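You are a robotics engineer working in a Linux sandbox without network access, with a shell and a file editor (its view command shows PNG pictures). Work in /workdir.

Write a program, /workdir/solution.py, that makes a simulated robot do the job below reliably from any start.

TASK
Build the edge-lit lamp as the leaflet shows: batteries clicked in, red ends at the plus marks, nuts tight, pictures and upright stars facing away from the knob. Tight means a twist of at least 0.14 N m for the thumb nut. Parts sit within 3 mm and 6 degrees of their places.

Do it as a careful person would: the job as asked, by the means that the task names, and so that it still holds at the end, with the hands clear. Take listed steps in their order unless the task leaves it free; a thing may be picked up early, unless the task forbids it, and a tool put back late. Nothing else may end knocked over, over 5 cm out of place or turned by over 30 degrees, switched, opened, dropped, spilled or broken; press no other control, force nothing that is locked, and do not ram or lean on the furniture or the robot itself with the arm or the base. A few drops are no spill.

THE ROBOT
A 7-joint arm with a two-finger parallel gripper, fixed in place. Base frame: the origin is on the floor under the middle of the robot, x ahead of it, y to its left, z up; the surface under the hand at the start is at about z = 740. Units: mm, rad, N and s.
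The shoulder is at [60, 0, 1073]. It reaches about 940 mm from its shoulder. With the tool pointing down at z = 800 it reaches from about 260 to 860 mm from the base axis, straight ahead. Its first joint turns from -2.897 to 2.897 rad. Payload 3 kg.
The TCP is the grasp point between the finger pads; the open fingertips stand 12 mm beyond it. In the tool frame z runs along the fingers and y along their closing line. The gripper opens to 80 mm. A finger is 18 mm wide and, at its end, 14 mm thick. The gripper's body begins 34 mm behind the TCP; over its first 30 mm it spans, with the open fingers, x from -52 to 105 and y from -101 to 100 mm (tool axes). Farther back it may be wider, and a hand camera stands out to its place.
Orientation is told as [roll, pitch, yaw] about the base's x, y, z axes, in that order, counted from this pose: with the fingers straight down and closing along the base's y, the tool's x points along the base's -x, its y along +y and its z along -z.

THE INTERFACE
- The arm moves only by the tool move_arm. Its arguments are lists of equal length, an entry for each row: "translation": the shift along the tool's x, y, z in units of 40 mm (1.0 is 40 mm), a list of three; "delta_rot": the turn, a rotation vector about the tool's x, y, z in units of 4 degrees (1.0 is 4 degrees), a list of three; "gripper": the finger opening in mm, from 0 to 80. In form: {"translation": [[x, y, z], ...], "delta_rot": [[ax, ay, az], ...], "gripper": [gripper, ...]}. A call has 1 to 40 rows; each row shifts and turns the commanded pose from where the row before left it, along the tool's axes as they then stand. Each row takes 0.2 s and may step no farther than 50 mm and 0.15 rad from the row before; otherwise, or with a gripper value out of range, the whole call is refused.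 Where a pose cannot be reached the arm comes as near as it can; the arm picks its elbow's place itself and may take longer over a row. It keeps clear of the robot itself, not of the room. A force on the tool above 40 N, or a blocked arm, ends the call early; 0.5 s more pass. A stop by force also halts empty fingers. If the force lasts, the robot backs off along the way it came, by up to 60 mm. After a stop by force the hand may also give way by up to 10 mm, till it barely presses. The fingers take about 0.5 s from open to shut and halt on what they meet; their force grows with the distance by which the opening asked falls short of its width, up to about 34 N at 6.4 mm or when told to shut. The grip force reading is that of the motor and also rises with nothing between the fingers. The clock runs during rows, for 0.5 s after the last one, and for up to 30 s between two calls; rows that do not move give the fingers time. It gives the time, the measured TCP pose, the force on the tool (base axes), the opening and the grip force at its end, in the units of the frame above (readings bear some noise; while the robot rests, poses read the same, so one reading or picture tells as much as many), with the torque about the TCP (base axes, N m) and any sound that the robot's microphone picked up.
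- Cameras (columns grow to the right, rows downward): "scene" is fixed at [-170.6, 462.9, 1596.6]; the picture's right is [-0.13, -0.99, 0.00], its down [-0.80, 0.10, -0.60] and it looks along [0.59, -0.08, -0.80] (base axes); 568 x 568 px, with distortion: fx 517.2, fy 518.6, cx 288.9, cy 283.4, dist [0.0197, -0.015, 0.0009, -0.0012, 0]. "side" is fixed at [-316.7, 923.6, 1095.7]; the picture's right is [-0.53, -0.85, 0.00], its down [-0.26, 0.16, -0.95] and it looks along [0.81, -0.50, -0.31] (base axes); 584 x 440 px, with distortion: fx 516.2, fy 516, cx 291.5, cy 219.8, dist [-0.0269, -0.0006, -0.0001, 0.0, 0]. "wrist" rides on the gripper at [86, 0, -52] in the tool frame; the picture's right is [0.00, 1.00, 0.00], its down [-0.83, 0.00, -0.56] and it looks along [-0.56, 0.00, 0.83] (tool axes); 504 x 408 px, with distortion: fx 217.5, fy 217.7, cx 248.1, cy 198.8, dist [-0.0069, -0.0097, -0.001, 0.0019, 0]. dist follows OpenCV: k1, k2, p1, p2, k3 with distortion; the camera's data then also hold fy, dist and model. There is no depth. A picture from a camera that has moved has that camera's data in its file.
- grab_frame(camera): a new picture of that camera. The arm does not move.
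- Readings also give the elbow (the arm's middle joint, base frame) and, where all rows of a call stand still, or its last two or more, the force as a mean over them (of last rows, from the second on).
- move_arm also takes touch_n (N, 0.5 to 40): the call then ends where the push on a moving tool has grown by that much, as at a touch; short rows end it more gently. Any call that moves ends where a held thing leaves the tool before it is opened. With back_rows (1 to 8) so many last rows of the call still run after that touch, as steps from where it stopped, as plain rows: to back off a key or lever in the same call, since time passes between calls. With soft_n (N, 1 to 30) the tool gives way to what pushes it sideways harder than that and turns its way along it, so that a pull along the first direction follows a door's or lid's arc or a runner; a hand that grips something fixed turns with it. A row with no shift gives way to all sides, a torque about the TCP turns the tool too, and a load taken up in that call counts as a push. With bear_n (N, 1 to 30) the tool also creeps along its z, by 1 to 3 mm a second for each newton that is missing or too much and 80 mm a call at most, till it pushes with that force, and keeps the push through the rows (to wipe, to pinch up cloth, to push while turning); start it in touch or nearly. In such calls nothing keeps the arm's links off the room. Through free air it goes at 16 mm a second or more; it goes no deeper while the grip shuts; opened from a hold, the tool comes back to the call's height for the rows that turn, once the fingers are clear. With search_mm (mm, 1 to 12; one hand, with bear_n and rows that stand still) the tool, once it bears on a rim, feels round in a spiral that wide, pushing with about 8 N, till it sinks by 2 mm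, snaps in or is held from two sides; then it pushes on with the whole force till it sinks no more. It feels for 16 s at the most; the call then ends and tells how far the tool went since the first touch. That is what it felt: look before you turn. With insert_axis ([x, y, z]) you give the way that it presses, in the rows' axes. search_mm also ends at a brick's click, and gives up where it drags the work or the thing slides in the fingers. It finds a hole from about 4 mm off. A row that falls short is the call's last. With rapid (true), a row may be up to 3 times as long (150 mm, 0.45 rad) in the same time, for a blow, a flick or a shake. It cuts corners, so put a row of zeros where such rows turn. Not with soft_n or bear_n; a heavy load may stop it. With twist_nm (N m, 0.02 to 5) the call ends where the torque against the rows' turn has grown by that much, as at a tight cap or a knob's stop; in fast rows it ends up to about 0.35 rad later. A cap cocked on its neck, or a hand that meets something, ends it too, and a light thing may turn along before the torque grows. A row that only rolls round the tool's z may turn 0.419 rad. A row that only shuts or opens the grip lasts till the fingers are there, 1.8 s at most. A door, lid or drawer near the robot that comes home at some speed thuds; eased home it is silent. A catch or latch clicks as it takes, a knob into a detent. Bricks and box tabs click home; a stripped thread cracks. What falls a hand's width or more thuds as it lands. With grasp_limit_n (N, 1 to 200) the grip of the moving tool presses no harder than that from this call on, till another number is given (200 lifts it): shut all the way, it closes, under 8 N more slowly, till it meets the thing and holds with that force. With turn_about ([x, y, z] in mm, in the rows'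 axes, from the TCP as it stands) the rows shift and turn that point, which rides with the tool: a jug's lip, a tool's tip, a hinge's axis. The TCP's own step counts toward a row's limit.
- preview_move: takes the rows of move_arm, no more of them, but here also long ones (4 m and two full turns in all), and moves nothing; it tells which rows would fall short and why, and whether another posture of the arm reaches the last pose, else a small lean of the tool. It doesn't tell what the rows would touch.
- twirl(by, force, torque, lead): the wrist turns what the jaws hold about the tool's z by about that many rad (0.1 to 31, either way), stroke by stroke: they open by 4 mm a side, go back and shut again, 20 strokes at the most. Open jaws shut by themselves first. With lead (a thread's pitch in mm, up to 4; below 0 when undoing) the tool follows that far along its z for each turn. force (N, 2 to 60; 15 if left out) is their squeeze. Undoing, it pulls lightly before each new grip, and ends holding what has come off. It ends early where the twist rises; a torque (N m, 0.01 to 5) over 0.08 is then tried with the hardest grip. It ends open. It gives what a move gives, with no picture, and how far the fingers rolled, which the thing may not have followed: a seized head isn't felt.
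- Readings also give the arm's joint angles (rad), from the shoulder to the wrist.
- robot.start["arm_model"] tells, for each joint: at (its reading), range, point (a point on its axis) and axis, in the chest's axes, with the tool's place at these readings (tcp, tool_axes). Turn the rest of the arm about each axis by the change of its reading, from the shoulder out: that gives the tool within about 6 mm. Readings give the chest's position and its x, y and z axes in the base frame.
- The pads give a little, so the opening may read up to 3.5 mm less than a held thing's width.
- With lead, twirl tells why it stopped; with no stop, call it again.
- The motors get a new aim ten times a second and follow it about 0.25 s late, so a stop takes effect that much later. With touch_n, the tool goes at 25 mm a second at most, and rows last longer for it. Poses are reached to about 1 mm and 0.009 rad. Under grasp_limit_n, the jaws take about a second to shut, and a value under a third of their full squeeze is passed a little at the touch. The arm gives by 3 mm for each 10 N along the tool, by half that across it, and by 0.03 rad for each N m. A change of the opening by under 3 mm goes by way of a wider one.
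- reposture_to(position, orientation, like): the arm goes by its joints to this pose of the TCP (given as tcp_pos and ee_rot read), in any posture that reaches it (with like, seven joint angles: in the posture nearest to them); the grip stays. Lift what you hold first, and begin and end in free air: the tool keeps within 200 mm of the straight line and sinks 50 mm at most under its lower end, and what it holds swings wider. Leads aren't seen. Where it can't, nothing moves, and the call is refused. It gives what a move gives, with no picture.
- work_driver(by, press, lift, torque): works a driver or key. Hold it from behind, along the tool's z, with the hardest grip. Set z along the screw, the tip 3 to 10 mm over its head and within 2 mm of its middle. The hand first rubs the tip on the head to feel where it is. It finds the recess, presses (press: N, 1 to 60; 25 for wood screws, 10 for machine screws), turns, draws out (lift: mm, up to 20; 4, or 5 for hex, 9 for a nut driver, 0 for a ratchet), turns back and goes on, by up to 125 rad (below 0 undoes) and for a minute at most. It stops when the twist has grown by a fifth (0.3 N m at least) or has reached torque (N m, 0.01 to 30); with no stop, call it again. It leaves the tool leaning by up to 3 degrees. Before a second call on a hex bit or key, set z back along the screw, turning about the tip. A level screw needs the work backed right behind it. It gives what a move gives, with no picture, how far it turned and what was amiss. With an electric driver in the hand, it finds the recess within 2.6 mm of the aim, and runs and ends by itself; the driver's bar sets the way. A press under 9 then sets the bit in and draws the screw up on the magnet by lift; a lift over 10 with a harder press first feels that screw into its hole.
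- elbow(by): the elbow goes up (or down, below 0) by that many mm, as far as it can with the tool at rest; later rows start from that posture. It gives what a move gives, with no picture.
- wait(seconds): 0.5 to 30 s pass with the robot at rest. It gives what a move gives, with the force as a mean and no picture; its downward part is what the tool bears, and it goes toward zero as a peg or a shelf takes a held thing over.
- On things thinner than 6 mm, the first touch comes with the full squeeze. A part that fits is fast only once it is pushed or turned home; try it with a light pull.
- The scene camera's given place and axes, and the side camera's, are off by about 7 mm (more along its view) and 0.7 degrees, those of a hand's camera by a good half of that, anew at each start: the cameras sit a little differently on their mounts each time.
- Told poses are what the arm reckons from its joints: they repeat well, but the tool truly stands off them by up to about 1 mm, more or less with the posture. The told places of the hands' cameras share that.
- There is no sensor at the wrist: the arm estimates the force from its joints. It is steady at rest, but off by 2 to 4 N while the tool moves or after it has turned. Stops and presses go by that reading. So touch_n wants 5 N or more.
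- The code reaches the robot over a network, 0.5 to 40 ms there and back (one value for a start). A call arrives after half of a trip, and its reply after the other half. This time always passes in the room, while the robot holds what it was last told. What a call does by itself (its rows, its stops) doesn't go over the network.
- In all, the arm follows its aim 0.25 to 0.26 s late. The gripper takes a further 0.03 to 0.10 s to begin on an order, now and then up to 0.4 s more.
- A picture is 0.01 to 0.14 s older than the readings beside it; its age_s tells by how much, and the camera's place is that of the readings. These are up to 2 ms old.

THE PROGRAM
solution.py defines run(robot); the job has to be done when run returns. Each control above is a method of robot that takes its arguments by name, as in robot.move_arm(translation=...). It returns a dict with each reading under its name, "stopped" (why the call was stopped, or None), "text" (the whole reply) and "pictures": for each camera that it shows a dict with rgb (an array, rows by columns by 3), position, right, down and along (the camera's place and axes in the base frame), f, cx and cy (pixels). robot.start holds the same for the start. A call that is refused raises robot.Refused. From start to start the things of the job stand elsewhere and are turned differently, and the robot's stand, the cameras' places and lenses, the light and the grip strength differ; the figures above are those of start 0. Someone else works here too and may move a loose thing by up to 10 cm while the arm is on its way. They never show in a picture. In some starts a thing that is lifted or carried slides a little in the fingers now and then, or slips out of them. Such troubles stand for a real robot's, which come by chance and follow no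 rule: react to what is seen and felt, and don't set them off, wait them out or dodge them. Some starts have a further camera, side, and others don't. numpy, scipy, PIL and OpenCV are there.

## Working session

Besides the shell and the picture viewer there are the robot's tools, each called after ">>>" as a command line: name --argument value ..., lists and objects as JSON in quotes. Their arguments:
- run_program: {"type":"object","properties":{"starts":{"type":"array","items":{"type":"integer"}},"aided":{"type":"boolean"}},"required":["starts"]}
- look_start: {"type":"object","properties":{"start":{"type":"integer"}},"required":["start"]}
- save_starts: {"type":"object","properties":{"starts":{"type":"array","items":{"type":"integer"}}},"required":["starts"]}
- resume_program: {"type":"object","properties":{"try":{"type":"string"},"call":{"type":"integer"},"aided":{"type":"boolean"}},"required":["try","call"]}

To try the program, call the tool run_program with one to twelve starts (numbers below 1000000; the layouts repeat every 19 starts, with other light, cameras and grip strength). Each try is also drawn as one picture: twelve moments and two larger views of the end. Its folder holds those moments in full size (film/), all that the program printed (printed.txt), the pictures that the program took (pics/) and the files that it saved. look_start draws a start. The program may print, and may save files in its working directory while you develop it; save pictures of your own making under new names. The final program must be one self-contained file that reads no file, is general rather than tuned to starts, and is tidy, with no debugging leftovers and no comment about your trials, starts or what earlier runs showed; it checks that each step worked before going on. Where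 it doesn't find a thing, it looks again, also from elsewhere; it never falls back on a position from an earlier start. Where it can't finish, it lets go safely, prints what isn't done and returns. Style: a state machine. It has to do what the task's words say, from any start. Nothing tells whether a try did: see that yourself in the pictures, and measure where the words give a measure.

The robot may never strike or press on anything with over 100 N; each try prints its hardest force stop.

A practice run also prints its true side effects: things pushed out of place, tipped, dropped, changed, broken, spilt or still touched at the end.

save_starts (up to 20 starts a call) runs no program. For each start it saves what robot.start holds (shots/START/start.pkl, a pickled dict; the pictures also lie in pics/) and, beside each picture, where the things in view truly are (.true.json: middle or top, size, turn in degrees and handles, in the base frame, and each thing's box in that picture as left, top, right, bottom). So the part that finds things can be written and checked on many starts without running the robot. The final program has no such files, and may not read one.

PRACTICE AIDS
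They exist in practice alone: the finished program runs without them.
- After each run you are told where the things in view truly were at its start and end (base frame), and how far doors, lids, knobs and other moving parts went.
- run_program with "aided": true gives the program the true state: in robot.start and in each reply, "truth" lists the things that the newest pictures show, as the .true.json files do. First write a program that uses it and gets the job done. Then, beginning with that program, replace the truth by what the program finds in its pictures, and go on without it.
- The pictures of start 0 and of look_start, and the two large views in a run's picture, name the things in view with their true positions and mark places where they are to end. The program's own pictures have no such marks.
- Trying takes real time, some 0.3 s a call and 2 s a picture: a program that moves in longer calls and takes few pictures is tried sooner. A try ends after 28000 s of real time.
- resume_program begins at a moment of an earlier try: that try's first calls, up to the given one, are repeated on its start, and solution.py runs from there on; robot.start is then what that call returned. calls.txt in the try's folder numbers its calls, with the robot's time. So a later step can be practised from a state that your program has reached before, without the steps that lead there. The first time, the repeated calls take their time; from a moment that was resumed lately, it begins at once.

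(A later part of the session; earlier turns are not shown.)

```bash
cd /workdir && cat src/a_geometry.py src/b_solids.py src/c_parts.py
```

```text
"""Builds the edge-lit lamp in the leaflet's order, guided by the wrist camera and by touch.

Lengths are in mm and angles in rad. Poses are 4 x 4 matrices. In the lamp's own frame x runs
to the right as seen from the front, y towards the batteries, and z up from the base plate.
"""
import copy
import math
from collections import Counter
from enum import Enum, auto
from functools import lru_cache
from itertools import product

import cv2
import numpy as np
from scipy.sparse import coo_matrix, csgraph
from scipy.spatial import cKDTree

cv2.setNumThreads(1)

# ---------------------------------------------------------------------------- geometry

UP = np.array([0.0, 0.0, 1.0])
FINGERS_DOWN = np.diag([-1.0, 1.0, -1.0, 1.0])
inv = np.linalg.inv
norm = np.linalg.norm


def shift(x=0.0, y=0.0, z=0.0):
    pose = np.eye(4)
    pose[:3, 3] = x, y, z
    return pose


def turn(x=0.0, y=0.0, z=0.0):
    """The turn by a rotation vector."""
    pose = np.eye(4)
    pose[:3, :3] = cv2.Rodrigues(np.array([x, y, z], float))[0]
    return pose


def flat(x, y, z, yaw):
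    """A level pose."""
    return shift(x, y, z) @ turn(z=yaw)


def nudge(six):
    return shift(*six[:3]) @ turn(*six[3:])


def offset(a, b):
    """The shift and rotation vector that lead from pose a to pose b, in a's axes."""
    step = inv(a) @ b
    return np.r_[step[:3, 3], cv2.Rodrigues(step[:3, :3])[0].ravel()]


def apply(pose, points):
    return np.asarray(points, float) @ pose[:3, :3].T + pose[:3, 3]


def lattice(xs, ys, zs):
    return np.array(list(product(*map(np.atleast_1d, (xs, ys, zs)))), float).reshape(-1, 3)


def in_plan(points):
    """Points seen from above, as complex numbers."""
    return np.asarray(points)[..., :2] @ [1, 1j]


def yaw_of(pose):
    return math.atan2(-pose[0, 1], pose[1, 1])


def wrap(angle):
    return (angle + math.pi) % (2 * math.pi) - math.pi


def unit(vector):
    return vector / np.maximum(norm(vector, axis=-1, keepdims=True), 1e-9)


def raised(pose, height):
    return shift(z=height) @ pose


def hand_at(point, yaw, lean=0.0):
    """A tool pose with the camera looking towards yaw; a positive lean points the fingers that way too."""
    return flat(*point, yaw) @ turn(y=-lean) @ FINGERS_DOWN


def least_squares(misfit, sigma, start=None, rounds=4, spread=0.3):
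    """Robust Gauss-Newton fit of parameters that are expected within sigma of zero."""
    x = np.zeros(len(sigma)) if start is None else start.copy()
    steps = np.minimum(sigma, 1e-3)
    for _ in range(rounds):
        error = misfit(x)
        slope = np.stack([(misfit(x + step * axis) - error) / step
                          for step, axis in zip(steps, np.eye(len(x)))], 1)
        scale = max(spread, 1.5 * np.median(np.abs(error)))
        weight = 0.25 / (scale ** 2 + error ** 2) * scale ** 2 / (scale ** 2 + 0.1 * error ** 2)
        normal = slope.T @ (slope * weight[:, None]) + np.diag(sigma ** -2.0)
        x -= np.linalg.solve(normal, slope.T @ (weight * error) + x / sigma ** 2)
    return x, np.sqrt(np.diag(inv(normal)))


# ---------------------------------------------------------------------------- solid models

FAR = 40.0
# Colours relative to the table's, as red, green, blue.
TONES = {
    "pale": (1.0, 1.0, 1.0), "print": (0.45, 0.3, 0.22), "black": (0.15, 0.15, 0.15),
    "green": (0.15, 0.6, 0.33), "pink": (0.8, 0.3, 0.52), "blue": (0.17, 0.35, 0.72),
    "red": (0.8, 0.2, 0.17), "navy": (0.17, 0.2, 0.3), "wood": (0.55, 0.36, 0.23),
    "birch": (1.0, 0.97, 0.82), "brass": (0.65, 0.46, 0.08), "slot": (0.15, 0.1, 0.07),
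    "grey": (0.3, 0.32, 0.35), "steel": (0.7, 0.7, 0.72), "unknown": (math.nan,) * 3,
}


class Solid:
    """A convex prism: an outline in x and y, drawn along z and then placed."""

    def __init__(self, outline, low, high, tone, place=np.eye(4), spacing=2.5):
        outline = cv2.convexHull(np.array(outline, np.float32))[:, 0].astype(float)
        count = len(outline)
        sides = unit(np.roll(outline, -1, 0) - outline) @ [[0, -1, 0], [1, 0, 0]]
        bottom, top = (np.c_[outline, np.full(count, z)] for z in (low, high))
        self.shade, self.tone = tone, np.array(TONES[tone])
        self.corners = apply(place, np.vstack([bottom, top]))
        self.normals = np.vstack([sides, -UP, UP]) @ place[:3, :3].T
        self.levels = (self.corners @ self.normals.T).max(0)
        points, tangents, faces = [], [], []
        for i in range(count):
            j = (i + 1) % count
            for a, b, pair in ((i, j, (i, count)), (count + i, count + j, (i, count + 1)), (j, count + j, (i, j))):
                line = self.corners[b] - self.corners[a]
                n = max(1, round(norm(line) / spacing)) if norm(line) > 0.5 else 0
                points += [self.corners[a] + line * (k + 0.5) / n for k in range(n)]
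                tangents += [unit(line)] * n
                faces += [self.normals[list(pair)]] * n
        self.points, self.tangents, self.faces = np.array(points), np.array(tangents), np.array(faces)
        cap = apply(place, lattice(*(np.arange(a + 8, b - 6, 8) for a, b in zip(outline.min(0), outline.max(0))), high))
        self.cap = cap[self.distances(cap) < 0.01]

    def depths(self, eye, rays):
        """How far along each ray the solid is met; infinite for a miss."""
        towards = rays @ self.normals.T
        with np.errstate(divide="ignore", invalid="ignore"):
            reach = (self.levels - self.normals @ eye) / towards
        enter = np.where(towards < 0, reach, 0.0).max(1)
        leave = np.where(towards >= 0, reach, np.inf).min(1)
        return np.where(enter < leave, enter, np.inf)

    def placed(self, pose):
        twin = copy.copy(self)
        twin.corners, twin.points, twin.cap = (apply(pose, p) for p in (self.corners, self.points, self.cap))
        twin.normals, twin.tangents, twin.faces = (v @ pose[:3, :3].T for v in (self.normals, self.tangents, self.faces))
        twin.levels = self.levels + twin.normals @ pose[:3, 3]
        return twin

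    def distances(self, points):
        """A lower bound of each point's distance from the solid."""
        return (points @ self.normals.T - self.levels).max(1)


ALONG_X = np.array([[0, 0, 1, 0], [1, 0, 0, 0], [0, 1, 0, 0], [0, 0, 0, 1.0]])
ALONG_Y = np.array([[1, 0, 0, 0], [0, 0, -1, 0], [0, 1, 0, 0], [0, 0, 0, 1.0]])


def box(xs, ys, zs, tone, spacing=2.5):
    return Solid(list(product(xs, ys)), min(zs), max(zs), tone, spacing=spacing)


def disc(x, y, radius, zs, tone, place=np.eye(4), sides=24):
    angles = np.arange(sides) * 2 * math.pi / sides
    return Solid(np.c_[x + radius * np.cos(angles), y + radius * np.sin(angles)], *zs, tone, place)


def span(middle, half):
    return middle - half, middle + half


class Body:
    """A rigid thing made of solids, at a pose; the pose is None while it is not known."""

    # A part that can topple has several postures; each but the upright one names the next on the way to upright.
    postures, better = (), None

    def __init__(self, name, solids, pose=None):
        self.name, self.solids, self.pose = name, solids, pose
        self.corners = np.vstack([solid.corners for solid in solids])
        points = np.vstack([self.corners] + [part for solid in solids for part in (solid.points, solid.cap)])
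        self.points = points[np.unique(np.floor(points / 3), axis=0, return_index=True)[1]]

    def distance(self, points):
        """How near the points come to the body."""
        local = apply(inv(self.pose), points)
        local = local[((local > self.corners.min(0) - FAR) & (local < self.corners.max(0) + FAR)).all(1)]
        return min(solid.distances(local).min(initial=FAR) for solid in self.solids)

    def apart(self, others, distance):
        return all(norm((self.pose - other.pose)[:2, 3]) > distance for other in others)

    def at(self, pose):
        twin = copy.copy(self)
        twin.pose = pose
        return twin


# ---------------------------------------------------------------------------- the kit

PLATE_HEIGHT = 11.0
POST_HEIGHT = 33.8
DECK_THICKNESS = 5.0
DECK_TOP = POST_HEIGHT + DECK_THICKNESS
STUD_TOP = 47.0
GROOVE_FLOOR = 11.5
ROWS = {"blue": 16.0, "pink": -12.0, "green": -40.0}
CLIPS = (-57.0, 0.0, 57.0)
CLIP_ROW, CLIP_HEIGHT = 48.0, 10.8
STUDS = [(-103.0, 78.0), (103.0, 78.0), (103.0, -78.0), (-103.0, -78.0)]
KNOB = (0.0, 52.0)
PANE_TOPS = {
    "blue": [(-58, 138), (-40, 152), (0, 152), (35, 140), (58, 118)],
    "pink": [(-58, 62), (24, 118), (58, 85.3)],
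    "green": [(-58, 80), (-25, 80), (20, 70.5), (58, 55)],
}
PANELS = {"left panel": (141, "print"), "right panel": (141, "print"),
          "long panel": (191, "print"), "star panel": (191, "birch")}
BATTEN_HEIGHT = 20.0
MAT_THICKNESS = 5.0
RACK_FLOOR = 6.0
RACK_SLOTS = {"left panel": -132.0, "right panel": -88.0, "long panel": -44.0, "star panel": 0.0,
              "green pane": 44.0, "pink pane": 88.0, "blue pane": 132.0}
FINGERTIP = 12.0


def base_solids():
    solids = [box((-110, 110), (-85, 85), (-PLATE_HEIGHT, 0), "pale", 6)]
    for (x, y) in STUDS:
        for xs, ys in (((95.9, 110), (70.9, 85)), ((90, 95.9), (79.5, 85)), ((90, 95.9), (70.9, 74.5)),
                       ((90, 99.5), (65, 70.9)), ((104.5, 110), (65, 70.9))):
            solids.append(box(np.copysign(xs, x), np.copysign(ys, y), (0, POST_HEIGHT), "black"))
        solids.append(disc(x, y, 2.5, (POST_HEIGHT, STUD_TOP), "unknown", sides=8))
    for side, (tone, y) in product((-1, 1), ROWS.items()):
        solids.append(disc(side * 74, y, 6.1, (0, 0.1), tone))
        solids.append(box((side * 60.6, side * 63.6), span(y, 10.6), (0, 5.8), "black"))
        solids += [box((side * 42, side * 60.6), span(y + wall, 1.5), (0, 5.8), "black") for wall in (-9.1, 9.1)]
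    for x, end in product(CLIPS, (-18, 18)):
        solids += [box(span(x + end, 3), span(CLIP_ROW + jaw, 1.5), (0, 11.2), "black") for jaw in (-8.9, 8.9)]
        solids.append(box(span(x + end, 3), span(CLIP_ROW, 7.4), (0, 3), "unknown"))
    solids += [box(span(x, 2), span(CLIP_ROW, 6), (0, 15), "unknown") for x in (-85.5, -28.5, 28.5, 85.5)]
    return solids


def bar_solids(tone):
    walls = [Solid([(side * 2.4, GROOVE_FLOOR), (side * 7, GROOVE_FLOOR), (side * 7, 18), (side * 5.2, 17.9)],
                   -60, 60, tone, ALONG_X) for side in (-1, 1)]
    strip = box((-58, 58), (-2.3, 2.3), (GROOVE_FLOOR, GROOVE_FLOOR + 0.3), "pale")
    return [box((-60, 60), (-7, 7), (0, GROOVE_FLOOR), tone, 1.5), *walls, strip]


def battery_solids():
    return [disc(0, 0, 7, (-24, 12.2), "navy", ALONG_X), disc(0, 0, 7, (12.2, 24), "red", ALONG_X)]


def panel_solids(length, tone):
    return [box(span(0, length / 2), (-2, 2), (0, 33), tone, 1.3)]


def deck_solids():
    solids = [box((-114, 114), (-89, 89), (0, DECK_THICKNESS), "wood"),
              disc(*KNOB, 14, (DECK_THICKNESS, 26.3), "black")]
    face = (DECK_THICKNESS, DECK_THICKNESS + 0.05)
    solids += [box((-58.9, 58.9), span(y, 2.6), face, "slot") for y in ROWS.values()]
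    return solids + [disc(x, y, 3.2, face, "unknown", sides=8) for x, y in STUDS]


def nut_solids():
    return [disc(0, 0, 10.6, (0, 11.5), "brass"), disc(0, 0, 8.7, (11.5, 14), "brass")]


def pane_solids(tone):
    return [Solid([(-58, 0), (58, 0), *PANE_TOPS[tone]], -2, 2, tone, ALONG_Y, 1.3)]


def rack_solids():
    return [box((-45, 45), (-150, 22), (-RACK_FLOOR, 12), "grey"), box((-45, 45), (22, 150), (-RACK_FLOOR, 28), "grey")]


def mat_solids():
    return [box((-32, 32), (-43, 43), (0, MAT_THICKNESS), "grey")]


@lru_cache(maxsize=None)
def fingers(gap):
    """The two fingers at an opening, in the tool's axes."""
    outlines = (((0, FINGERTIP), (13.8, FINGERTIP), (15.3, -5), (0, -5)),
                ((8, -5), (15.3, -5), (25, -20), (26, -36), (9, -36)))
    return Body("fingers", [Solid([(side * (gap / 2 + y), z) for y, z in outline], -9.5, 9.5, "unknown", ALONG_X)
                            for outline in outlines for side in (-1, 1)])


PALM = Body("palm", [
    Solid([(-19, -35), (19, -35), (31, -70), (31, -105), (-31, -105), (-31, -70)], -102, 102, "unknown", ALONG_Y, 4),
    Solid([(96, -44), (114, -62), (92, -88), (30, -95), (30, -82), (74, -60)], -16, 16, "unknown", ALONG_Y, 4),
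    box((-53, -25), (-22, 22), (-86, -47), "unknown", 4),
    disc(0, 0, 48, (-260, -105), "unknown", sides=12),
    box((-48, 80), (-48, 88), (-145, -105), "unknown", 8),
])
```

```bash
cd /workdir && cat src/d_view.py src/e_arm.py
```

```text
# ---------------------------------------------------------------------------- pictures

# The wrist camera's nominal pose on the tool: columns are the picture's right, down and along.
MOUNT = shift(86.3, 0.0, -52.0) @ turn(y=-0.5972) @ turn(z=math.pi / 2)
CONTRAST = 1.3 * np.eye(3) - 1.0 / 3.0
# Middle hue and half its range in degrees, range of saturation, range of value.
SHADES = {
    "green": (140, 26, (0.18, 2), (0.2, 9)), "pink": (333, 19, (0.17, 2), (0.3, 9)),
    "blue": (218, 19, (0.25, 2), (0.35, 9)), "red": (0, 14, (0.38, 2), (0.42, 9)),
    "green dot": (146, 35, (0.11, 2), (0.4, 9)), "pink dot": (333, 25, (0.14, 2), (0.45, 9)),
    "blue dot": (218, 25, (0.16, 2), (0.5, 9)), "navy": (226, 35, (0.12, 0.62), (-1, 0.66)),
    "brass": (44, 13, (0.45, 2), (0.4, 9)), "wood": (22, 12, (0.3, 0.72), (0.33, 0.95)),
    "print": (22, 22, (0.2, 2), (-1, 0.85)), "black": (0, 360, (-1, 2), (-1, 0.42)),
    "grey": (0, 360, (-1, 0.27), (0.17, 0.62)), "pale": (0, 360, (-1, 0.17), (0.48, 9)),
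    "table": (0, 360, (-1, 0.13), (0.64, 9)),
}


class View:
    """One picture with its camera, white-balanced on the table."""

    def __init__(self, picture, tool=None, gap=80.0, mount=MOUNT):
        self.focal = np.array([picture["f"], picture["fy"]], float)
        self.centre = np.array([picture["cx"], picture["cy"]], float)
        self.dist = np.array(picture["dist"], float)
        self.pose = np.eye(4)
        self.pose[:3] = np.array([picture[key] for key in ("right", "down", "along", "position")], float).T
        left, _, right = np.linalg.svd(self.pose[:3, :3])
        self.pose[:3, :3] = left @ right
        self.tool = None
        rgb = np.asarray(picture["rgb"], np.float32)
        self.clear = np.zeros(rgb.shape[:2], bool)
        self.clear[2:-2, 2:-2] = True
        if tool is not None:
            self.tool = self.pose @ inv(MOUNT)
            self.tool[:3, 3] = tool
            self.pose = self.tool @ mount
            self.clear &= ~self._hand_mask(gap)
        self.rgb = rgb / self._white(rgb[self.clear][::15])
        self._likeness = {}

    def _hand_mask(self, gap):
        mask = np.zeros(self.clear.shape, np.uint8)
        palm = self.project(apply(self.tool, [(29, -15, -33), (29, 15, -33)]))
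        mask[int(palm[:, 1].min()):] = 1
        for solid in fingers(round(gap)).solids:
            outline = np.rint(self.project(apply(self.tool, solid.corners))).astype(np.int32)
            cv2.fillConvexPoly(mask, cv2.convexHull(outline), 1)
        return cv2.dilate(mask, np.ones((9, 9), np.uint8)) > 0

    @staticmethod
    def _white(pixels):
        pixels = pixels[np.ptp(pixels, axis=1) < 0.3 * pixels.max(1)]
        level = pixels.sum(1)
        low, high = np.percentile(level, [60, 90])
        return np.median(pixels[(level >= low) & (level <= high)], axis=0).astype(np.float32)

    def pixels(self, local):
        """Where points given in the camera's axes show."""
        x, y = np.moveaxis(np.clip(local[..., :2] / np.maximum(local[..., 2:], 1e-3), -1.8, 1.8), -1, 0)
        k1, k2, p1, p2, k3 = self.dist
        r = x * x + y * y
        gain = 1 + r * (k1 + r * (k2 + r * k3))
        bent = np.stack([x * gain + 2 * p1 * x * y + p2 * (r + 2 * x * x),
                         y * gain + 2 * p2 * x * y + p1 * (r + 2 * y * y)], -1)
        return bent * self.focal + self.centre

    def project(self, points):
        return self.pixels(apply(inv(self.pose), points))

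    def rays(self, pixels):
        ideal = (pixels - self.centre) / self.focal
        for _ in range(3):
            ideal = ideal + (pixels - self.pixels(np.c_[ideal, np.ones(len(ideal))])) / self.focal
        return unit(np.c_[ideal, np.ones(len(ideal))]) @ self.pose[:3, :3].T

    def ground(self, pixels, height):
        """Where the pixels' rays meet a level plane."""
        rays = self.rays(np.asarray(pixels, float).reshape(-1, 2))
        return self.pose[:3, 3] + rays * ((height - self.pose[2, 3]) / np.minimum(rays[:, 2:], -1e-3))

    def _read(self, picture, pixels):
        columns, rows = np.moveaxis(np.rint(np.clip(pixels, 0, np.array(picture.shape[::-1]) - 1)).astype(int), -1, 0)
        return picture[rows, columns]

    def shows(self, pixels):
        return self._read(self.clear, pixels)

    def colours(self, pixels):
        grid = pixels.reshape(len(pixels), -1, 2).astype(np.float32)
        taken = cv2.remap(self.rgb, grid, None, cv2.INTER_CUBIC, borderMode=cv2.BORDER_REPLICATE)
        return taken.reshape(*pixels.shape[:-1], 3)

    def likeness(self, shade):
        """How much each pixel looks like a shade, from 0 to 1."""
        if shade not in self._likeness:
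            hue, saturation, value = cv2.split(cv2.cvtColor(cv2.GaussianBlur(self.rgb, (0, 0), 0.6), cv2.COLOR_RGB2HSV))
            middle, half, saturations, values = SHADES[shade]
            inside = [(half - np.abs((hue - middle + 180) % 360 - 180)) / 8,
                      (saturation - saturations[0]) / 0.1, (saturations[1] - saturation) / 0.1,
                      (value - values[0]) / 0.1, (values[1] - value) / 0.1]
            self._likeness[shade] = np.clip(np.min(inside, axis=0) + 0.5, 0, 1)
        return self._likeness[shade]

    def probe(self, shade, points, unseen=0.5):
        """The likeness at points of the room; a shade may begin with "not "."""
        pixels = self.project(points)
        found = self._read(self.likeness(shade.removeprefix("not ")), pixels)
        return np.where(self.shows(pixels), 1 - found if shade.startswith("not ") else found, unseen)

    def tones(self, pixels, bodies):
        """The colour that the models predict at each pixel, and the solid that gives it."""
        rays = self.rays(pixels)
        nearest = np.full(len(pixels), np.inf)
        tones = np.ones((len(pixels), 3))
        owners = np.zeros(len(pixels), np.int64)
        for body in bodies:
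            to_camera = inv(self.pose) @ body.pose
            eye, local = inv(to_camera)[:3, 3], rays @ body.pose[:3, :3]
            for solid in body.solids:
                corners = apply(to_camera, solid.corners)
                if corners[:, 2].min() > 5:
                    outline = self.pixels(corners)
                    near = np.flatnonzero(((pixels > outline.min(0) - 3) & (pixels < outline.max(0) + 3)).all(1))
                else:
                    near = np.arange(len(pixels) if corners[:, 2].max() > 0 else 0)
                if len(near):
                    depth = solid.depths(eye, local[near])
                    first = depth < nearest[near]
                    hit = near[first]
                    nearest[hit], tones[hit], owners[hit] = depth[first], solid.tone, id(solid)
        return tones, owners


class Edges:
    """The outline of a body as one view should show it, matched with the edges that it does show."""

    def __init__(self, view, body, others, reach, most=900):
        self.view = view
        self.points, self.normals, self.found = np.zeros((0, 3)), np.zeros((0, 2)), np.zeros((0, 2))
        self.expected = 0
        points, tangents, outward, owners = self._outline(view, body)
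        where = view.project(apply(body.pose, points))
        along = view.project(apply(body.pose, points + 0.2 * tangents)) - where
        normals = unit(along) @ [[0, 1.0], [-1.0, 0]]
        normals *= np.sign(((view.project(apply(body.pose, points + 0.2 * outward)) - where) * normals).sum(1))[:, None]
        keep = np.flatnonzero(view.shows(where) & (norm(along, axis=1) > 0.02))
        keep = keep[::len(keep) // (3 * most) + 1]
        if not len(keep):
            return
        points, where, normals, owners = points[keep], where[keep], normals[keep], owners[keep]
        probes = where + np.array([-0.1, -1.5, 0.3, 2.5])[:, None, None] * normals
        tones, met = view.tones(probes.reshape(-1, 2), [body, *others])
        tones = tones.reshape(4, -1, 3)
        contrast = (tones[0] - tones[2]) @ CONTRAST
        keep = ((met[:len(points)] == owners) & (norm(contrast, axis=1) > 0.1)
                & (norm(tones[1] - tones[0], axis=1) < 0.1) & (norm(tones[3] - tones[2], axis=1) < 0.3))
        self.expected = int(keep.sum())
        if self.expected:
            self._search(points[keep], where[keep], normals[keep], contrast[keep], reach)

    @staticmethod
    def _outline(view, body):
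        eye = apply(inv(body.pose), view.pose[:3, 3])
        parts = []
        for solid in body.solids:
            facing = np.einsum("nkj,nj->nk", solid.faces, eye - solid.points) > 0
            rim = (facing[:, 0] != facing[:, 1]) & np.isfinite(solid.tone[0])
            parts.append((solid.points[rim], solid.tangents[rim], solid.faces[rim].sum(1),
                          np.full(rim.sum(), id(solid))))
        return [np.concatenate(column) for column in zip(*parts)]

    def _search(self, points, where, normals, contrast, reach):
        steps = np.arange(-reach - 2, reach + 2.1, 0.5)
        across = normals @ [[0, 1.0], [-1.0, 0]]
        line = where[:, None] + steps[:, None] * normals[:, None]
        colours = sum(self.view.colours(line + side * across[:, None]) for side in (-0.8, 0.0, 0.8)) / 3
        weights = contrast @ CONTRAST / (contrast ** 2).sum(1)[:, None]
        fall, light_fall = (self._fall(np.einsum("nsc,nc->ns", values, weights))
                            for values in (colours, np.maximum(colours, 0) ** 2.2))
        steps = steps[2:-2]
        inner = fall[:, 2:-2]
        peak = (inner >= fall[:, 1:-3]) & (inner > fall[:, 3:-1]) & (inner > 0.2)
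        score = peak * np.minimum(inner, 0.9) * (1 - 0.45 * (steps[2:-2] / reach) ** 2)
        best, rows = score.argmax(1) + 2, np.arange(len(points))
        # Lenses blur the light itself, so the edge is placed on linear values.
        best += np.argmax([light_fall[rows, best + k] for k in (-1, 0, 1)], 0) - 1
        before, top, after = (light_fall[rows, best + k] for k in (-1, 0, 1))
        slide = steps[best] + np.clip(0.25 * (after - before) / np.maximum(2 * top - before - after, 1e-6), -0.4, 0.4)
        good = score.max(1) > 0
        self.points, self.normals = points[good], normals[good]
        self.found = (where + slide[:, None] * normals)[good]

    @staticmethod
    def _fall(profile):
        return profile[:, :-4] + profile[:, 1:-3] - profile[:, 3:-1] - profile[:, 4:]

    def misfit(self, to_camera):
        """Signed pixel distances of the model's edge points from the edges found."""
        return ((self.view.pixels(apply(to_camera, self.points)) - self.found) * self.normals).sum(1)


# ---------------------------------------------------------------------------- the arm

ROW_TIME = 0.2
FULL_STRETCH = 713.0


class Setback(Exception):
    """A step did not work and has to be tried anew."""


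class Chain:
    """The arm's seven joints."""

    def __init__(self, start):
        model, chest = start["arm_model"], np.array(start["chest position"])
        self.rest, self.limits = np.array(model["at"]), np.array(model["range"])
        self.points, self.axes = np.array(model["point"]) + chest, unit(np.array(model["axis"]))
        self.tool = shift(*(model["tcp"] + chest))
        self.tool[:3, :3] = np.array(model["tool_axes"]).T
        self.shoulder = self.points[1]
        wrist = apply(inv(self.tool), self.points[5])
        self.wrist_back, self.wrist_aside = -wrist[2], norm(wrist[:2])

    def forward(self, joints):
        """The tool's pose, and a point on each joint's axis with that axis."""
        pose, points, axes = np.eye(4), [], []
        for point, axis, angle in zip(self.points, self.axes, joints - self.rest):
            points.append(apply(pose, point))
            axes.append(pose[:3, :3] @ axis)
            step = turn(*axis * angle)
            step[:3, 3] = point - step[:3, :3] @ point
            pose = pose @ step
        return pose @ self.tool, np.array(points), np.array(axes)

    def stretch(self, pose):
        """The least distance of the wrist from the shoulder with the tool at this pose."""
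        shoulder = apply(inv(pose), self.shoulder)
        return math.hypot(shoulder[2] + self.wrist_back, norm(shoulder[:2]) - self.wrist_aside)

    def bearing(self, point):
        return math.atan2(point[1] - self.shoulder[1], point[0] - self.shoulder[0])

    def distance(self, points):
        return norm(np.asarray(points)[..., :2] - self.shoulder[:2], axis=-1)

    def around(self, bearing, distance, height):
        return np.array([*(self.shoulder[:2] + distance * np.array([math.cos(bearing), math.sin(bearing)])), height])

    def solve(self, pose, margin=0.04):
        """Joint angles for a pose with the elbow up and a margin to their limits, or None."""
        bearing, (low, high) = self.bearing(pose[:3, 3]), self.limits.T
        middle = (low[6] + high[6]) / 2
        joints = np.array([bearing, 0.6, 0, 1.6, 0, 0.9, middle + wrap(bearing - yaw_of(pose) - middle)])
        for count in range(60):
            now, points, axes = self.forward(joints)
            error = np.r_[(pose - now)[:3, 3] / 300, cv2.Rodrigues(pose[:3, :3] @ now[:3, :3].T)[0].ravel()]
            if count > 12 and norm(error) < 1e-3:
                return joints if (joints > low + margin).all() and (joints < high - margin).all() else None
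            slope = np.vstack([np.cross(axes, now[:3, 3] - points).T / 300, axes.T])
            inverse = slope.T @ inv(slope @ slope.T + 1e-4 * np.eye(6))
            upright = -0.4 * joints * (np.arange(7) == 2) * (count < 12)
            step = inverse @ (error - slope @ upright) + upright
            joints = joints + step * min(1.0, 0.4 / max(np.abs(step).max(), 1e-9))
        return None


class Arm:
    """Moves in terms of poses. The aim is the pose last asked for, the pose is the one measured."""

    def __init__(self, robot):
        self.robot, self.chain = robot, Chain(robot.start)
        self.opening = robot.start["finger_gap"]
        self._read(robot.start)

    def _read(self, reply, aim=None):
        roll, pitch, yaw = reply["ee_rot"]
        self.pose = shift(*reply["tcp_pos"]) @ turn(z=yaw) @ turn(y=pitch) @ turn(x=roll) @ FINGERS_DOWN
        self.gap, self.joints = reply["finger_gap"], np.array(reply["joint angles"])
        self.stopped, self.heard = reply["stopped"], str(reply.get("heard"))
        self.aim = self.pose if aim is None or self.stopped else aim
        return not self.stopped

    def _rows(self, poses, **options):
        for first in range(0, len(poses), 40):
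            batch = poses[first:first + 40]
            rows = np.array([offset(a, b) for a, b in zip([self.aim, *batch], batch)])
            reply = self.robot.move_arm(translation=(rows[:, :3] / 40).tolist(),
                                        delta_rot=(np.degrees(rows[:, 3:]) / 4).tolist(),
                                        gripper=[float(np.clip(self.opening, 0, 80))] * len(rows), **options)
            if not self._read(reply, batch[-1]):
                return False
        return True

    def move(self, *goals, speed=150.0, rest=0, **options):
        """Goes through the poses in straight lines; false if the move was stopped."""
        poses = []
        for start, goal in zip([self.aim, *goals], goals):
            way = offset(start, goal)
            count = max(1, math.ceil(norm(way[:3]) / (speed * ROW_TIME)), math.ceil(norm(way[3:]) / 0.12))
            poses += [start @ nudge(way * (i + 1) / count) for i in range(count)]
        return self._rows(poses + poses[-1:] * rest, **options)

    def feel(self, step, speed=9.0, touch_n=8.0):
        """Shifts the tool until it touches something; true if it went all the way."""
        start, way = self.aim, unit(step)
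        if self.move(shift(*step) @ start, speed=speed, touch_n=touch_n):
            return True
        if norm(offset(start, self.pose)[3:]) < 0.02:
            self.aim = shift(*way * ((self.pose - start)[:3, 3] @ way)) @ start
        return False

    def swing(self, goal, joints, splits=3):
        """Goes to a pose by the joints, in halves where the whole way is refused."""
        upright = goal @ FINGERS_DOWN
        angles = [math.atan2(upright[2, 1], upright[2, 2]), -math.asin(upright[2, 0]),
                  math.atan2(upright[1, 0], upright[0, 0])]
        try:
            reply = self.robot.reposture_to(position=goal[:3, 3].tolist(), orientation=angles, like=joints.tolist())
        except self.robot.Refused:
            if not splits:
                raise
            half = (self.joints + joints) / 2
            return self.swing(self.chain.forward(half)[0], half, splits - 1) and self.swing(goal, joints, splits - 1)
        return self._read(reply, goal)

    def grip(self, opening, force=200.0):
        self.opening = opening
        self._rows([self.aim] * 2, grasp_limit_n=force)

    def twirl(self, **options):
        """Turns what is between the jaws; gives how far the fingers rolled."""
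        reply = self.robot.twirl(**options)
        self._read(reply)
        self.opening = self.gap
        return reply["fingers rolled"]

    def picture(self, camera):
        return self.robot.grab_frame(camera=camera)["pictures"][camera]
```

```bash
cd /workdir && cat src/f_finder.py src/g_kinds.py
```

```text
# ---------------------------------------------------------------------------- finding and measuring

RESTING = np.array([10, 10, 0.7, 0.004, 0.004, 0.15])


def ring(x, y, z, radius, count=8):
    angles = np.arange(count) * 2 * math.pi / count
    return np.c_[x + radius * np.cos(angles), y + radius * np.sin(angles), np.full(count, z)]


def frame(x, y, z):
    """Points along the four sides of a rectangle."""
    steps = np.array([-0.7, 0, 0.7])
    return np.vstack([lattice((-x, x), steps * y, z), lattice(steps * x, (-y, y), z)])


class Look:
    """How a thing looks from afar: groups of points with the shade that each group should show."""

    def __init__(self, marks, yaws, step=3.0):
        self.marks, self.yaws, self.step = marks, np.asarray(yaws, float), step

    def matches(self, view, height, within, most):
        """The best few level poses at a height, each with a score up to 1."""
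        shade, (anchor, *_) = self.marks[0]
        rows, columns = np.nonzero((view.likeness(shade) > 0.5) & view.clear)
        seeds = view.ground(np.c_[columns, rows], height + anchor[2])
        seeds = np.unique(np.round(seeds[within(seeds), :2] / self.step), axis=0) * self.step
        seeds = seeds[::len(seeds) // 4000 + 1]
        yaws = np.tile(self.yaws, len(seeds))
        spots = np.repeat(in_plan(seeds), len(self.yaws)) - np.exp(1j * yaws) * complex(*anchor[:2])
        scores = np.ones(len(spots))
        for shade, points in self.marks:
            plan = spots[:, None] + np.exp(1j * yaws)[:, None] * in_plan(points)
            heights = np.broadcast_to(height + points[:, 2], plan.shape)
            share = view.probe(shade, np.stack([plan.real, plan.imag, heights], -1)).mean(1)
            keep = share > 0.45
            spots, yaws, scores = spots[keep], yaws[keep], (scores * share ** (1 / len(self.marks)))[keep]
        found = []
        while len(spots) and len(found) < most:
            best = scores.argmax()
            near = np.abs(spots - spots[best]) < 16
            alike = near & (scores > scores[best] - 0.02) & (np.abs(wrap(yaws - yaws[best])) < 0.6)
            spot, yaw = spots[alike].mean(), yaws[best] + wrap(yaws[alike] - yaws[best]).mean()
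            found.append((scores[best], flat(spot.real, spot.imag, height, yaw)))
            spots, yaws, scores = spots[~near], yaws[~near], scores[~near]
        return found


def turns(count, whole=2 * math.pi):
    return np.arange(count) * whole / count


def bar_look(tone):
    return Look([(tone, lattice((-55, 55), (-5, 5), 16)), (tone, lattice(np.arange(-44, 45, 11), (-5, 5), 16)),
                 ("not " + tone, lattice((-69, 69), 0, 12)), ("not " + tone, lattice((-40, 0, 40), (-20, 20), 8)),
                 ("pale", lattice((-70, -35, 0, 35, 70), (-28, 28), 0))],
                turns(48, math.pi))


def rack_look(with_panels):
    def slot(name, xs, zs):
        return lattice(xs, RACK_SLOTS[name], zs)

    return Look([
        ("pink", slot("pink pane", (24, 0, 45), (88, 78))), ("green", slot("green pane", range(-50, 51, 20), (40, 50))),
        ("blue", slot("blue pane", range(-45, 31, 15), (118, 136))),
        ("not green", slot("green pane", (-66, 66), (40, 52))), ("not blue", slot("blue pane", (-66, 66), (105, 115))),
        ("not blue", slot("blue pane", (-30, 0), 162)),
    ] + [("print", np.vstack([slot("left panel", (-62, 0, 62), 26), slot("right panel", (-62, 0, 62), 26),
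                              slot("long panel", (-88, 0, 88), 26)]))] * with_panels, turns(90), 4.0)


BASE_LOOK = Look([(tone + " dot", lattice((-74, 74), ROWS[tone], 0)) for tone in ("pink", "green", "blue")]
                 + [("black", lattice((-96, 96), (-74, 74), (15, 30))),
                    ("pale", np.vstack([lattice((-74, 74), (-26, 2), 0), lattice((-92, 92), (-30, 10), 0)]))], turns(120))
DECK_LOOK = Look([("black", np.vstack([(*KNOB, 26), ring(*KNOB, 26, 9, 3)])), ("wood", lattice((-45, 45), 52, 5)),
                  ("wood", frame(106, 81, 5)), ("not wood", frame(122, 97, 5)),
                  ("black", lattice((-45, 0, 45), list(ROWS.values()), 5))], turns(90))
BATTERY_LOOK = Look([("red", lattice((17, 20), 0, 2)), ("navy", lattice((-20, -12, -4, 5), 0, 2)),
                     ("not navy", np.vstack([lattice((-12, 0), (-14, 14), 0), (-33, 0, 0)])),
                     ("not red", np.vstack([lattice(18, (-14, 14), 0), (32, 0, 0), (0, 0, 2)]))], turns(36), 2.0)
NUT_LOOK = Look([("brass", np.vstack([(0, 0, 12), ring(0, 0, 12, 7)])), ("not brass", ring(0, 0, 9, 19))], [0], 2.0)
MAT_LOOK = Look([("grey", np.vstack([(0, 0, 3), frame(26, 37, 3)])), ("pale", frame(39, 50, 0))], turns(36, math.pi))


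def measure(body, views, others, sigma=RESTING, reaches=(6, 3, 2), pivot=None):
    """Fits a body's pose to the edges in the views; sigma holds about the pivot, by default the body's origin.

    Gives the pose, the share of the outline that was seen where it belongs, and the fit's uncertainty.
    A seventh unknown takes up the blur that makes a whole outline look fatter or thinner.
    """
    pivot = body.pose if pivot is None else pivot
    rest, change = inv(pivot) @ body.pose, np.zeros(7)
    cameras = [inv(view.pose) @ pivot for view in views]
    for reach in reaches:
        edges = [Edges(view, body.at(pivot @ nudge(change[:6]) @ rest), others, reach) for view in views]
        if sum(len(found.points) for found in edges) < 8:
            return body.pose, 0.0, sigma

        def misfit(seven):
            pose = nudge(seven[:6]) @ rest
            return np.concatenate([found.misfit(camera @ pose) for found, camera in zip(edges, cameras)]) + seven[6]

        change, doubt = least_squares(misfit, np.r_[sigma, 0.15], change)
    share = (np.abs(misfit(change)) < 0.8).sum() / sum(found.expected for found in edges)
    return pivot @ nudge(change[:6]) @ rest, share, doubt[:6]


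def track(body, view, others, sigma=RESTING):
    """Measures a body that may have shifted by some mm since it was last seen; gives its pose and share."""
    best = measure(body, [view], others, sigma)
    for x, y, yaw in ((0, 0, 0), (0, 4, 0), (0, -4, 0), (4, 0, 0), (-4, 0, 0), (0, 0, 0.04), (0, 0, -0.04)):
        if best[1] > 0.8:
            break
        again = measure(body.at(body.pose @ flat(x, y, 0, yaw)), [view], others, sigma, (12, 6, 3, 2))
        best = again if again[1] > best[1] + 0.05 else best
    return best[:2]


def extent(body, view, others):
    """How many points of a body's outline a view should show."""
    return Edges(view, body, others, 2).expected


def exposure(body, view, others):
    """The part of a body that lies open in a view, from 0 to 1."""
    points = 0.9 * body.points[::len(body.points) // 200 + 1] + 0.1 * body.points.mean(0)
    pixels = view.project(apply(body.pose, points))
    _, owners = view.tones(pixels, [body, *others])
    return (view.shows(pixels) & np.isin(owners, [id(solid) for solid in body.solids])).mean()


def recognise(body, view, others, upset):
    """Measures a body, which if upset may lie in any posture; gives it as it lies, its share and the uncertainty."""
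    def fit(twin, spin):
        pose, share, doubt = measure(twin.at(body.pose @ turn(z=spin)), [view], others)
        twin = twin.at(flat(*pose[:3, 3], yaw_of(pose)))
        return twin, share, doubt

    def evidence(found):
        twin, share, _ = found
        return (share - 0.5) * extent(twin, view, others) * (1.0 if twin.lies_like(body) else 0.85)

    fits = [fit(twin, spin) for twin in body.postures if upset for spin in twin.spins]
    return max(fits, key=evidence) if fits else fit(body, 0.0)


def slide_of_sheet(view, sheet, margin):
    """The pose of a plain sheet, seen edge-on, that has slid between the fingers; None if it sits as before.

    The sheet's rim shows as a narrow ridge, with a step in colour at each of its corners.
    """
    pads = view.tool @ shift(z=4)
    corners = apply(inv(pads) @ sheet.pose, np.unique(sheet.corners * [1, 0, 1], axis=0))
    corners = corners[np.argsort(np.angle((corners - corners.mean(0)) @ [1, 0, 1j]))]
    eye = apply(inv(pads), view.pose[:3, 3])
    sides = [(a, b) for a, b in zip(corners, np.roll(corners, -1, 0)) if np.cross(b - a, eye - a)[1] > 0]
    ends = np.unique(np.vstack(sides), axis=0)
    points = np.vstack([ends] + [a + (b - a) * np.linspace(0, 1, 25)[1:-1, None] for a, b in sides])
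    slides = lattice(np.arange(-8, 8.1), np.arange(-1.5, 7, 1.5), np.arange(-0.4, 0.401, 0.01))
    moved = (points @ [1, 0, 1j]) * np.exp(-1j * slides[:, 2:]) + in_plan(slides)[:, None]
    moved = np.stack([moved.real, np.broadcast_to(points[:, 1], moved.shape), moved.imag], -1)
    local = apply(inv(view.pose) @ pads, moved)
    where, aside = view.pixels(local), (2 * view.focal[0] / local[..., 2:] + 2) * [1, 0]
    middle, left, right, above, below = (view.colours(where + step) for step in (0, -aside, aside, (0, -1.5), (0, 1.5)))
    seen = (where[..., 1] > 3) & (where[..., 1] < view.project(apply(view.tool, (29, 0, -33)))[1] - 4)
    ridge = np.minimum(np.minimum(norm(middle - left, axis=-1), norm(middle - right, axis=-1)) / 0.12, 1)
    step = np.minimum(norm(above - below, axis=-1) / 0.15, 1)
    rim = (seen * (ridge - 0.3 - step))[:, len(ends):].reshape(len(slides), len(sides), -1)
    lengths = np.abs(np.gradient(where[:, len(ends):, 1].reshape(rim.shape), axis=2))
    scores = ((rim * lengths).sum((1, 2)) + 20 * (seen * (step - 0.5))[:, :len(ends)].sum(1)
              - np.abs(slides) @ [1.5, 2, 60])
    x, z, pitch = slides[scores.argmax()]
    note(' sheet', x, z, round(pitch, 2), round(scores.max() - scores[(np.abs(slides) < (2.5, 2.5, 0.035)).all(1)].max()))
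    if scores.max() < scores[(np.abs(slides) < (2.5, 2.5, 0.035)).all(1)].max() + margin:
        return None
    return pads @ shift(x, 0, z) @ turn(y=pitch) @ inv(pads) @ sheet.pose


# ---------------------------------------------------------------------------- grips and steps

HALF_TURN = turn(z=math.pi)
SIDES = (0.0, math.pi)
SKEWS = (0.0, 0.3, -0.3, 0.6, -0.6, 0.9, -0.9)
PRESS_HOVER = 4.0


class Grip:
    """The tool's pose on a part as it holds, and as it picks; only a direct grip can fit the part."""

    def __init__(self, cost, width, hold, skew=0.0, direct=True, roll=0.0):
        self.cost, self.width, self.hold, self.direct = cost, width, hold, direct
        self.span = width / math.cos(skew) + 19 * abs(math.tan(skew)) / hold[2, 2] ** 2 + 12 * abs(roll)
        tips = apply(hold, (0, 0, FINGERTIP))
        self.pick = shift(*tips + 12 * abs(roll) * UP) @ turn(z=skew) @ turn(x=roll) @ shift(*-tips) @ hold

    def higher(self, height):
        twin = copy.copy(self)
        twin.pick = raised(self.pick, height)
        return twin


def reaching_down(x, y, tips, yaw, lean):
    """A tool pose whose lowest fingertip corner is at a height."""
    return hand_at((x, y, tips + FINGERTIP * math.cos(lean) + 9.5 * abs(math.sin(lean))), yaw, lean)


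def bar_grips(tips):
    """A bar is held by its upper half, so that the fingers pass its neighbours. Gripped askew, it turns into line."""
    grips = [Grip(abs(x) / 60 + 2 * abs(lean) + 8 * abs(skew), 14, reaching_down(x, 0, tips, yaw, lean), skew, not skew)
             for x, yaw, lean, skew in product((0, -14, 14, -28, 28, -48, 48), SIDES, (0, 0.2, -0.2, -0.4, -0.62), SKEWS)]
    return grips + [Grip(2 + abs(x) / 60 + 2 * abs(lean) + 5 * abs(roll), 14, reaching_down(x, 0, 6, yaw, lean), 0, False, roll)
                    for x, yaw, lean, roll in product((0, -45, 45), SIDES, (0, -0.3, -0.55), (0.2, -0.2, 0.38, -0.38))]


def battery_grips():
    """A battery is held only with the pads well down its sides, or by its ends."""
    grips = []
    for x, yaw, lean, skew in product((0, -6, 6, -16, 16), SIDES, (0, 0.2, -0.2, -0.4, -0.6), SKEWS):
        hold = reaching_down(x, 0, -7.3, yaw, lean)
        grips.append(Grip(abs(x) / 10 + 2 * abs(lean) + 3 * abs(skew), 14, hold, skew, abs(x) < 10 and not skew))
    return grips + [Grip(1 + abs(lean) + 3 * abs(skew), 48, reaching_down(0, 0, -6, yaw + math.pi / 2, lean), skew, False)
                    for yaw, lean, skew in product(SIDES, (0, 0.2, -0.2, -0.3, -0.4, -0.55, -0.68), (0, 0.2, -0.2))]


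def panel_grips(length):
    grips = []
    for x, yaw, lean in product(np.linspace(-1, 1, 9) * (length / 2 - 20), SIDES, (0, 0.15, 0.3, 0.45, -0.2, -0.4)):
        pose = reaching_down(x, 0, 15, yaw, lean)
        end = apply(inv(pose), lattice(math.copysign(length / 2, pose[0, 0]), 0, (0, 33)))
        seen = apply(inv(MOUNT), end)
        hidden = (np.abs(seen[:, 1]) > 0.8 * seen[:, 2]).any()
        grips.append(Grip(abs(x) / 80 + abs(lean) + 2 * hidden, 4, pose))
    return grips


def pane_grips(tone):
    corners = np.array(PANE_TOPS[tone], float)
    spots = np.vstack([corners, (corners[1:] + corners[:-1]) / 2])
    inward = unit((0, corners[:, 1].mean() - 40) - spots)
    leans = (0, 0.3, 0.55, 0.66, 0.75, -0.3, -0.55, -0.66, -0.75, -0.85, -0.95, -1.15)
    return [Grip(abs(x) / 60 + abs(lean) + (10 - depth) / 6, 4, hand_at((x, 0, z), yaw, lean))
            for depth in (10, 4) for (x, z), yaw, lean in product(spots + depth * inward, SIDES, leans)]


def deck_grips():
    return [Grip(2 * abs(lean) + 1 - math.cos(yaw + math.pi / 2), 28, reaching_down(*KNOB, DECK_THICKNESS + 2, yaw, lean))
            for yaw, lean in product(turns(24), (0, -0.2, -0.35, -0.5, -0.65))]


def nut_grips():
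    return [Grip(3 * abs(lean), 21, reaching_down(0, 0, 3, yaw, lean), direct=lean == 0)
            for yaw, lean in product(turns(12), (0, -0.25, -0.45, -0.65))]


def post_grips():
    return [Grip(2 * abs(lean), 20, reaching_down(math.copysign(100, x), math.copysign(75, y), 13, yaw, lean))
            for (x, y), yaw, lean in product(STUDS, turns(4), (0, -0.25))]


def pushes(y, tips, gap, leans):
    """Places for the fingers side by side across a thing's y, leaning along it."""
    return [Grip(abs(lean - leans[0]), gap, reaching_down(0, y, tips, side * math.pi / 2, side * lean))
            for side, lean in product((1, -1), leans)]


def top_of(part):
    """The point nearest to the middle of a part's top."""
    top = part.points[part.points[:, 2] > part.points[:, 2].max() - 0.3]
    return top[norm(top - top.mean(0), axis=1).argmin()]


def presses(x, y, z):
    """Places for the shut fingers just above a point."""
    return [Grip(abs(math.cos(yaw)), 0, reaching_down(x, y, z + PRESS_HOVER, yaw, 0)) for yaw in turns(8)]


BEHIND_GREEN_PANE = [grip for y, tips in product((62, 67), (48, 58)) for grip in pushes(y, tips, 30, (0.2, 0.35, 0.5))]
BEFORE_RACK_STEP = pushes(6, 15, 50, (0.0, 0.15, 0.3))
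BEYOND_DECK_SLOT = pushes(ROWS["green"] + 3, DECK_THICKNESS - 3, 0, (0.65,))[1:]


class Kind(Body):
    """A kind of part. It lies with its origin at rest above the table, and goes in by depth, one of its ends first."""

    def __init__(self, name, solids, grips, depth, flips, ends=(), look=None, rest=0.0, count=1):
        super().__init__(name, solids)
        self.grips, self.flips = sorted(grips, key=lambda grip: grip.cost), flips
        self.ends, self.look, self.rest, self.count = ends, look, rest, count
        self.release, self.rise = RELEASES.get(name, (np.eye(4), 0.0))
        self.depth = depth - self.release[2, 3]
        self.leans = LEANS.get(name.split()[-1], [np.eye(4)])
        self.place, self.spins, self.slack = np.eye(4), [0.0], 0.0

    def askew(self, lean):
        """Whether a lean in its seat is too much to leave."""
        middle = (0, 0, self.corners[:, 2].max() / 2)
        return len(self.leans) > 1 and (abs(apply(lean, middle)[1]) > 2.0 or abs(offset(np.eye(4), lean)[3]) > 0.1)

    def posture(self, roll, better, turning, spins, slack=0.0):
        """Adds a way of lying. With the turning grips, the part can be set down within a slack of the better one."""
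        low, high = apply(roll, self.corners).min(0), apply(roll, self.corners).max(0)
        place, (length, width, height) = shift(*(low + high) / [-2, -2, np.inf] - low * UP) @ roll, high - low
        plain = [Grip(abs(x) / 60 + 2 * abs(lean) + 8 * abs(skew), width,
                      reaching_down(x, 0, max(2, height - 20), yaw, lean), skew, False)
                 for x, yaw, lean, skew in product({0, *span(0, length // 60 * 14), *span(0, length // 60 * 24)},
                                                   SIDES, (0, 0.2, -0.2, -0.4, -0.62), SKEWS)]
        twin = Kind(self.name, [solid.placed(place) for solid in self.solids], turning(place) + plain, 0,
                    [np.eye(4)] if slack else self.flips, look=self.look)
        twin.place, twin.better, twin.spins, twin.slack = place, better, turns(spins), slack
        self.postures = twin.postures = self.postures or [self]
        self.postures.append(twin)
        return twin

    def lies_like(self, other):
        return self.solids is other.solids and (len(self.spins) == 1 or self.pose[:3, 0] @ other.pose[:3, 0] > 0.9)

    def turned(self, spot):
        """The poses in which to let go of a toppled part, so that it comes to lie in the better posture at a spot."""
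        poses = [spot @ turn(x=self.slack) @ self.better.place @ flip @ inv(self.place) for flip in self.flips]
        return [raised(pose, spot[2, 3] - apply(pose, self.corners)[:, 2].min()) for pose in poses]

    def settled(self, pose):
        """The part as it comes to lie when let go at a pose."""
        if self.better is None or pose[2, 2] > 0.9:
            return self.at(pose)
        level = max((pose @ self.place @ flip @ inv(self.better.place) for flip in self.flips), key=lambda p: p[2, 2])
        return self.better.at(flat(*level[:2, 3], apply(pose, self.corners)[:, 2].min(), yaw_of(level)))


def with_bar_postures(bar):
    """The hand can't roll near the table, so a toppled bar is stood on its end and laid down anew."""
    def at_ends(width, sides, place=np.eye(4)):
        return [Grip(0.75 + lean, width, place @ reaching_down(48 * math.cos(yaw), 0, 2, yaw, lean))
                for yaw, lean in product(sides, (-0.75, -0.62))]

    standing = bar.posture(turn(y=-math.pi / 2), bar, lambda place: at_ends(14, [0.0], place), 2)
    bar.posture(turn(x=math.pi / 2), standing, lambda _: at_ends(18, SIDES), 2)
    bar.posture(turn(x=math.pi), standing, lambda _: at_ends(14, SIDES), 1)
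    return bar


def with_nut_postures(nut):
    """A toppled nut is turned about the line of the grip, by most of a quarter turn at a time."""
    def across(height):
        tools = [reaching_down(0, 0, 1.2, side * math.pi / 2, lean) for side, lean in product((1, -1), (-0.78, 0.49))]
        return [Grip(0, 21, shift(y=tool[1, 2] * (tool[2, 3] - height) / tool[2, 2]) @ tool) for tool in tools]

    on_side = nut.posture(turn(x=math.pi / 2), nut, lambda _: across(10.6), 12, 0.3)
    nut.posture(turn(x=math.pi), on_side, lambda _: across(8.0), 1, 0.3)
    return nut


def make_kinds():
    def ends(length):
        return lattice(span(0, length / 2), 0, 0)

    one_way, either_way = [np.eye(4)], [np.eye(4), HALF_TURN]
    kinds = [
        Kind("battery", battery_solids(), battery_grips(), 8, one_way, (), BATTERY_LOOK, 7.0, len(CLIPS)),
        Kind("deck", deck_solids(), deck_grips(), STUD_TOP - POST_HEIGHT, one_way, np.c_[STUDS, np.zeros(4)],
             DECK_LOOK, BATTEN_HEIGHT),
        with_nut_postures(Kind("nut", nut_solids(), nut_grips(), STUD_TOP - DECK_TOP, [turn(z=a) for a in turns(8)],
                               (), NUT_LOOK, count=len(STUDS))),
    ]
    for tone in ROWS:
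        bar = Kind(f"{tone} bar", bar_solids(tone), bar_grips(8 if tone == "pink" else 10), 5.8, either_way, ends(120), bar_look(tone))
        kinds.append(with_bar_postures(bar))
        kinds.append(Kind(f"{tone} pane", pane_solids(tone), pane_grips(tone), DECK_TOP - GROOVE_FLOOR, one_way, ends(116)))
    for name, (length, tone) in PANELS.items():
        kinds.append(Kind(name, panel_solids(length, tone), panel_grips(length), POST_HEIGHT,
                          one_way if name == "star panel" else either_way, ends(length)))
    return {kind.name: kind for kind in kinds}


# The leaflet's steps: a kind of part and its pose in the lamp. The middle bar goes first to leave the fingers room.
STEPS = (
    [(f"{tone} bar", shift(y=ROWS[tone])) for tone in ("pink", "blue", "green")]
    + [("battery", shift(x, CLIP_ROW, CLIP_HEIGHT)) for x in CLIPS]
    + [("long panel", shift(y=77)), ("left panel", flat(-102, 0, 0, math.pi / 2)),
       ("right panel", flat(102, 0, 0, math.pi / 2)), ("star panel", shift(y=-77)), ("deck", shift(z=POST_HEIGHT))]
    + [("nut", shift(x, y, DECK_TOP)) for x, y in STUDS]
    + [(f"{tone} pane", shift(0, ROWS[tone], GROOVE_FLOOR)) for tone in ("blue", "pink", "green")]
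)
# Where a close neighbour leaves the fingers no room, a part is lowered leaning away from it, raised so far that the
# fingers open above the neighbour, and left to settle by itself.
RELEASES = {"blue bar": (shift(0, -0.55, 1.4) @ turn(x=-0.2), 2.5), "green bar": (shift(0, 0.55, 1.4) @ turn(x=0.2), 2.5),
            "pink pane": (shift(0, 0.6, 13) @ turn(x=0.055), 0.0), "green pane": (shift(0, 0.5, 9) @ turn(x=0.04), 0.0)}
# How a part may stand in its seat: a bar can wedge between its walls, and a pane leans within the play of its slot.
LEANS = {"bar": [np.eye(4)] + [shift(0, side * 0.84, 2) @ turn(x=side * 0.29) for side in (-1, 1)],
         "pane": [shift(z=10) @ turn(x=roll) @ shift(z=-10) for roll in (0, 0.035, -0.035, 0.07, -0.07, 0.11, -0.11)]}
```

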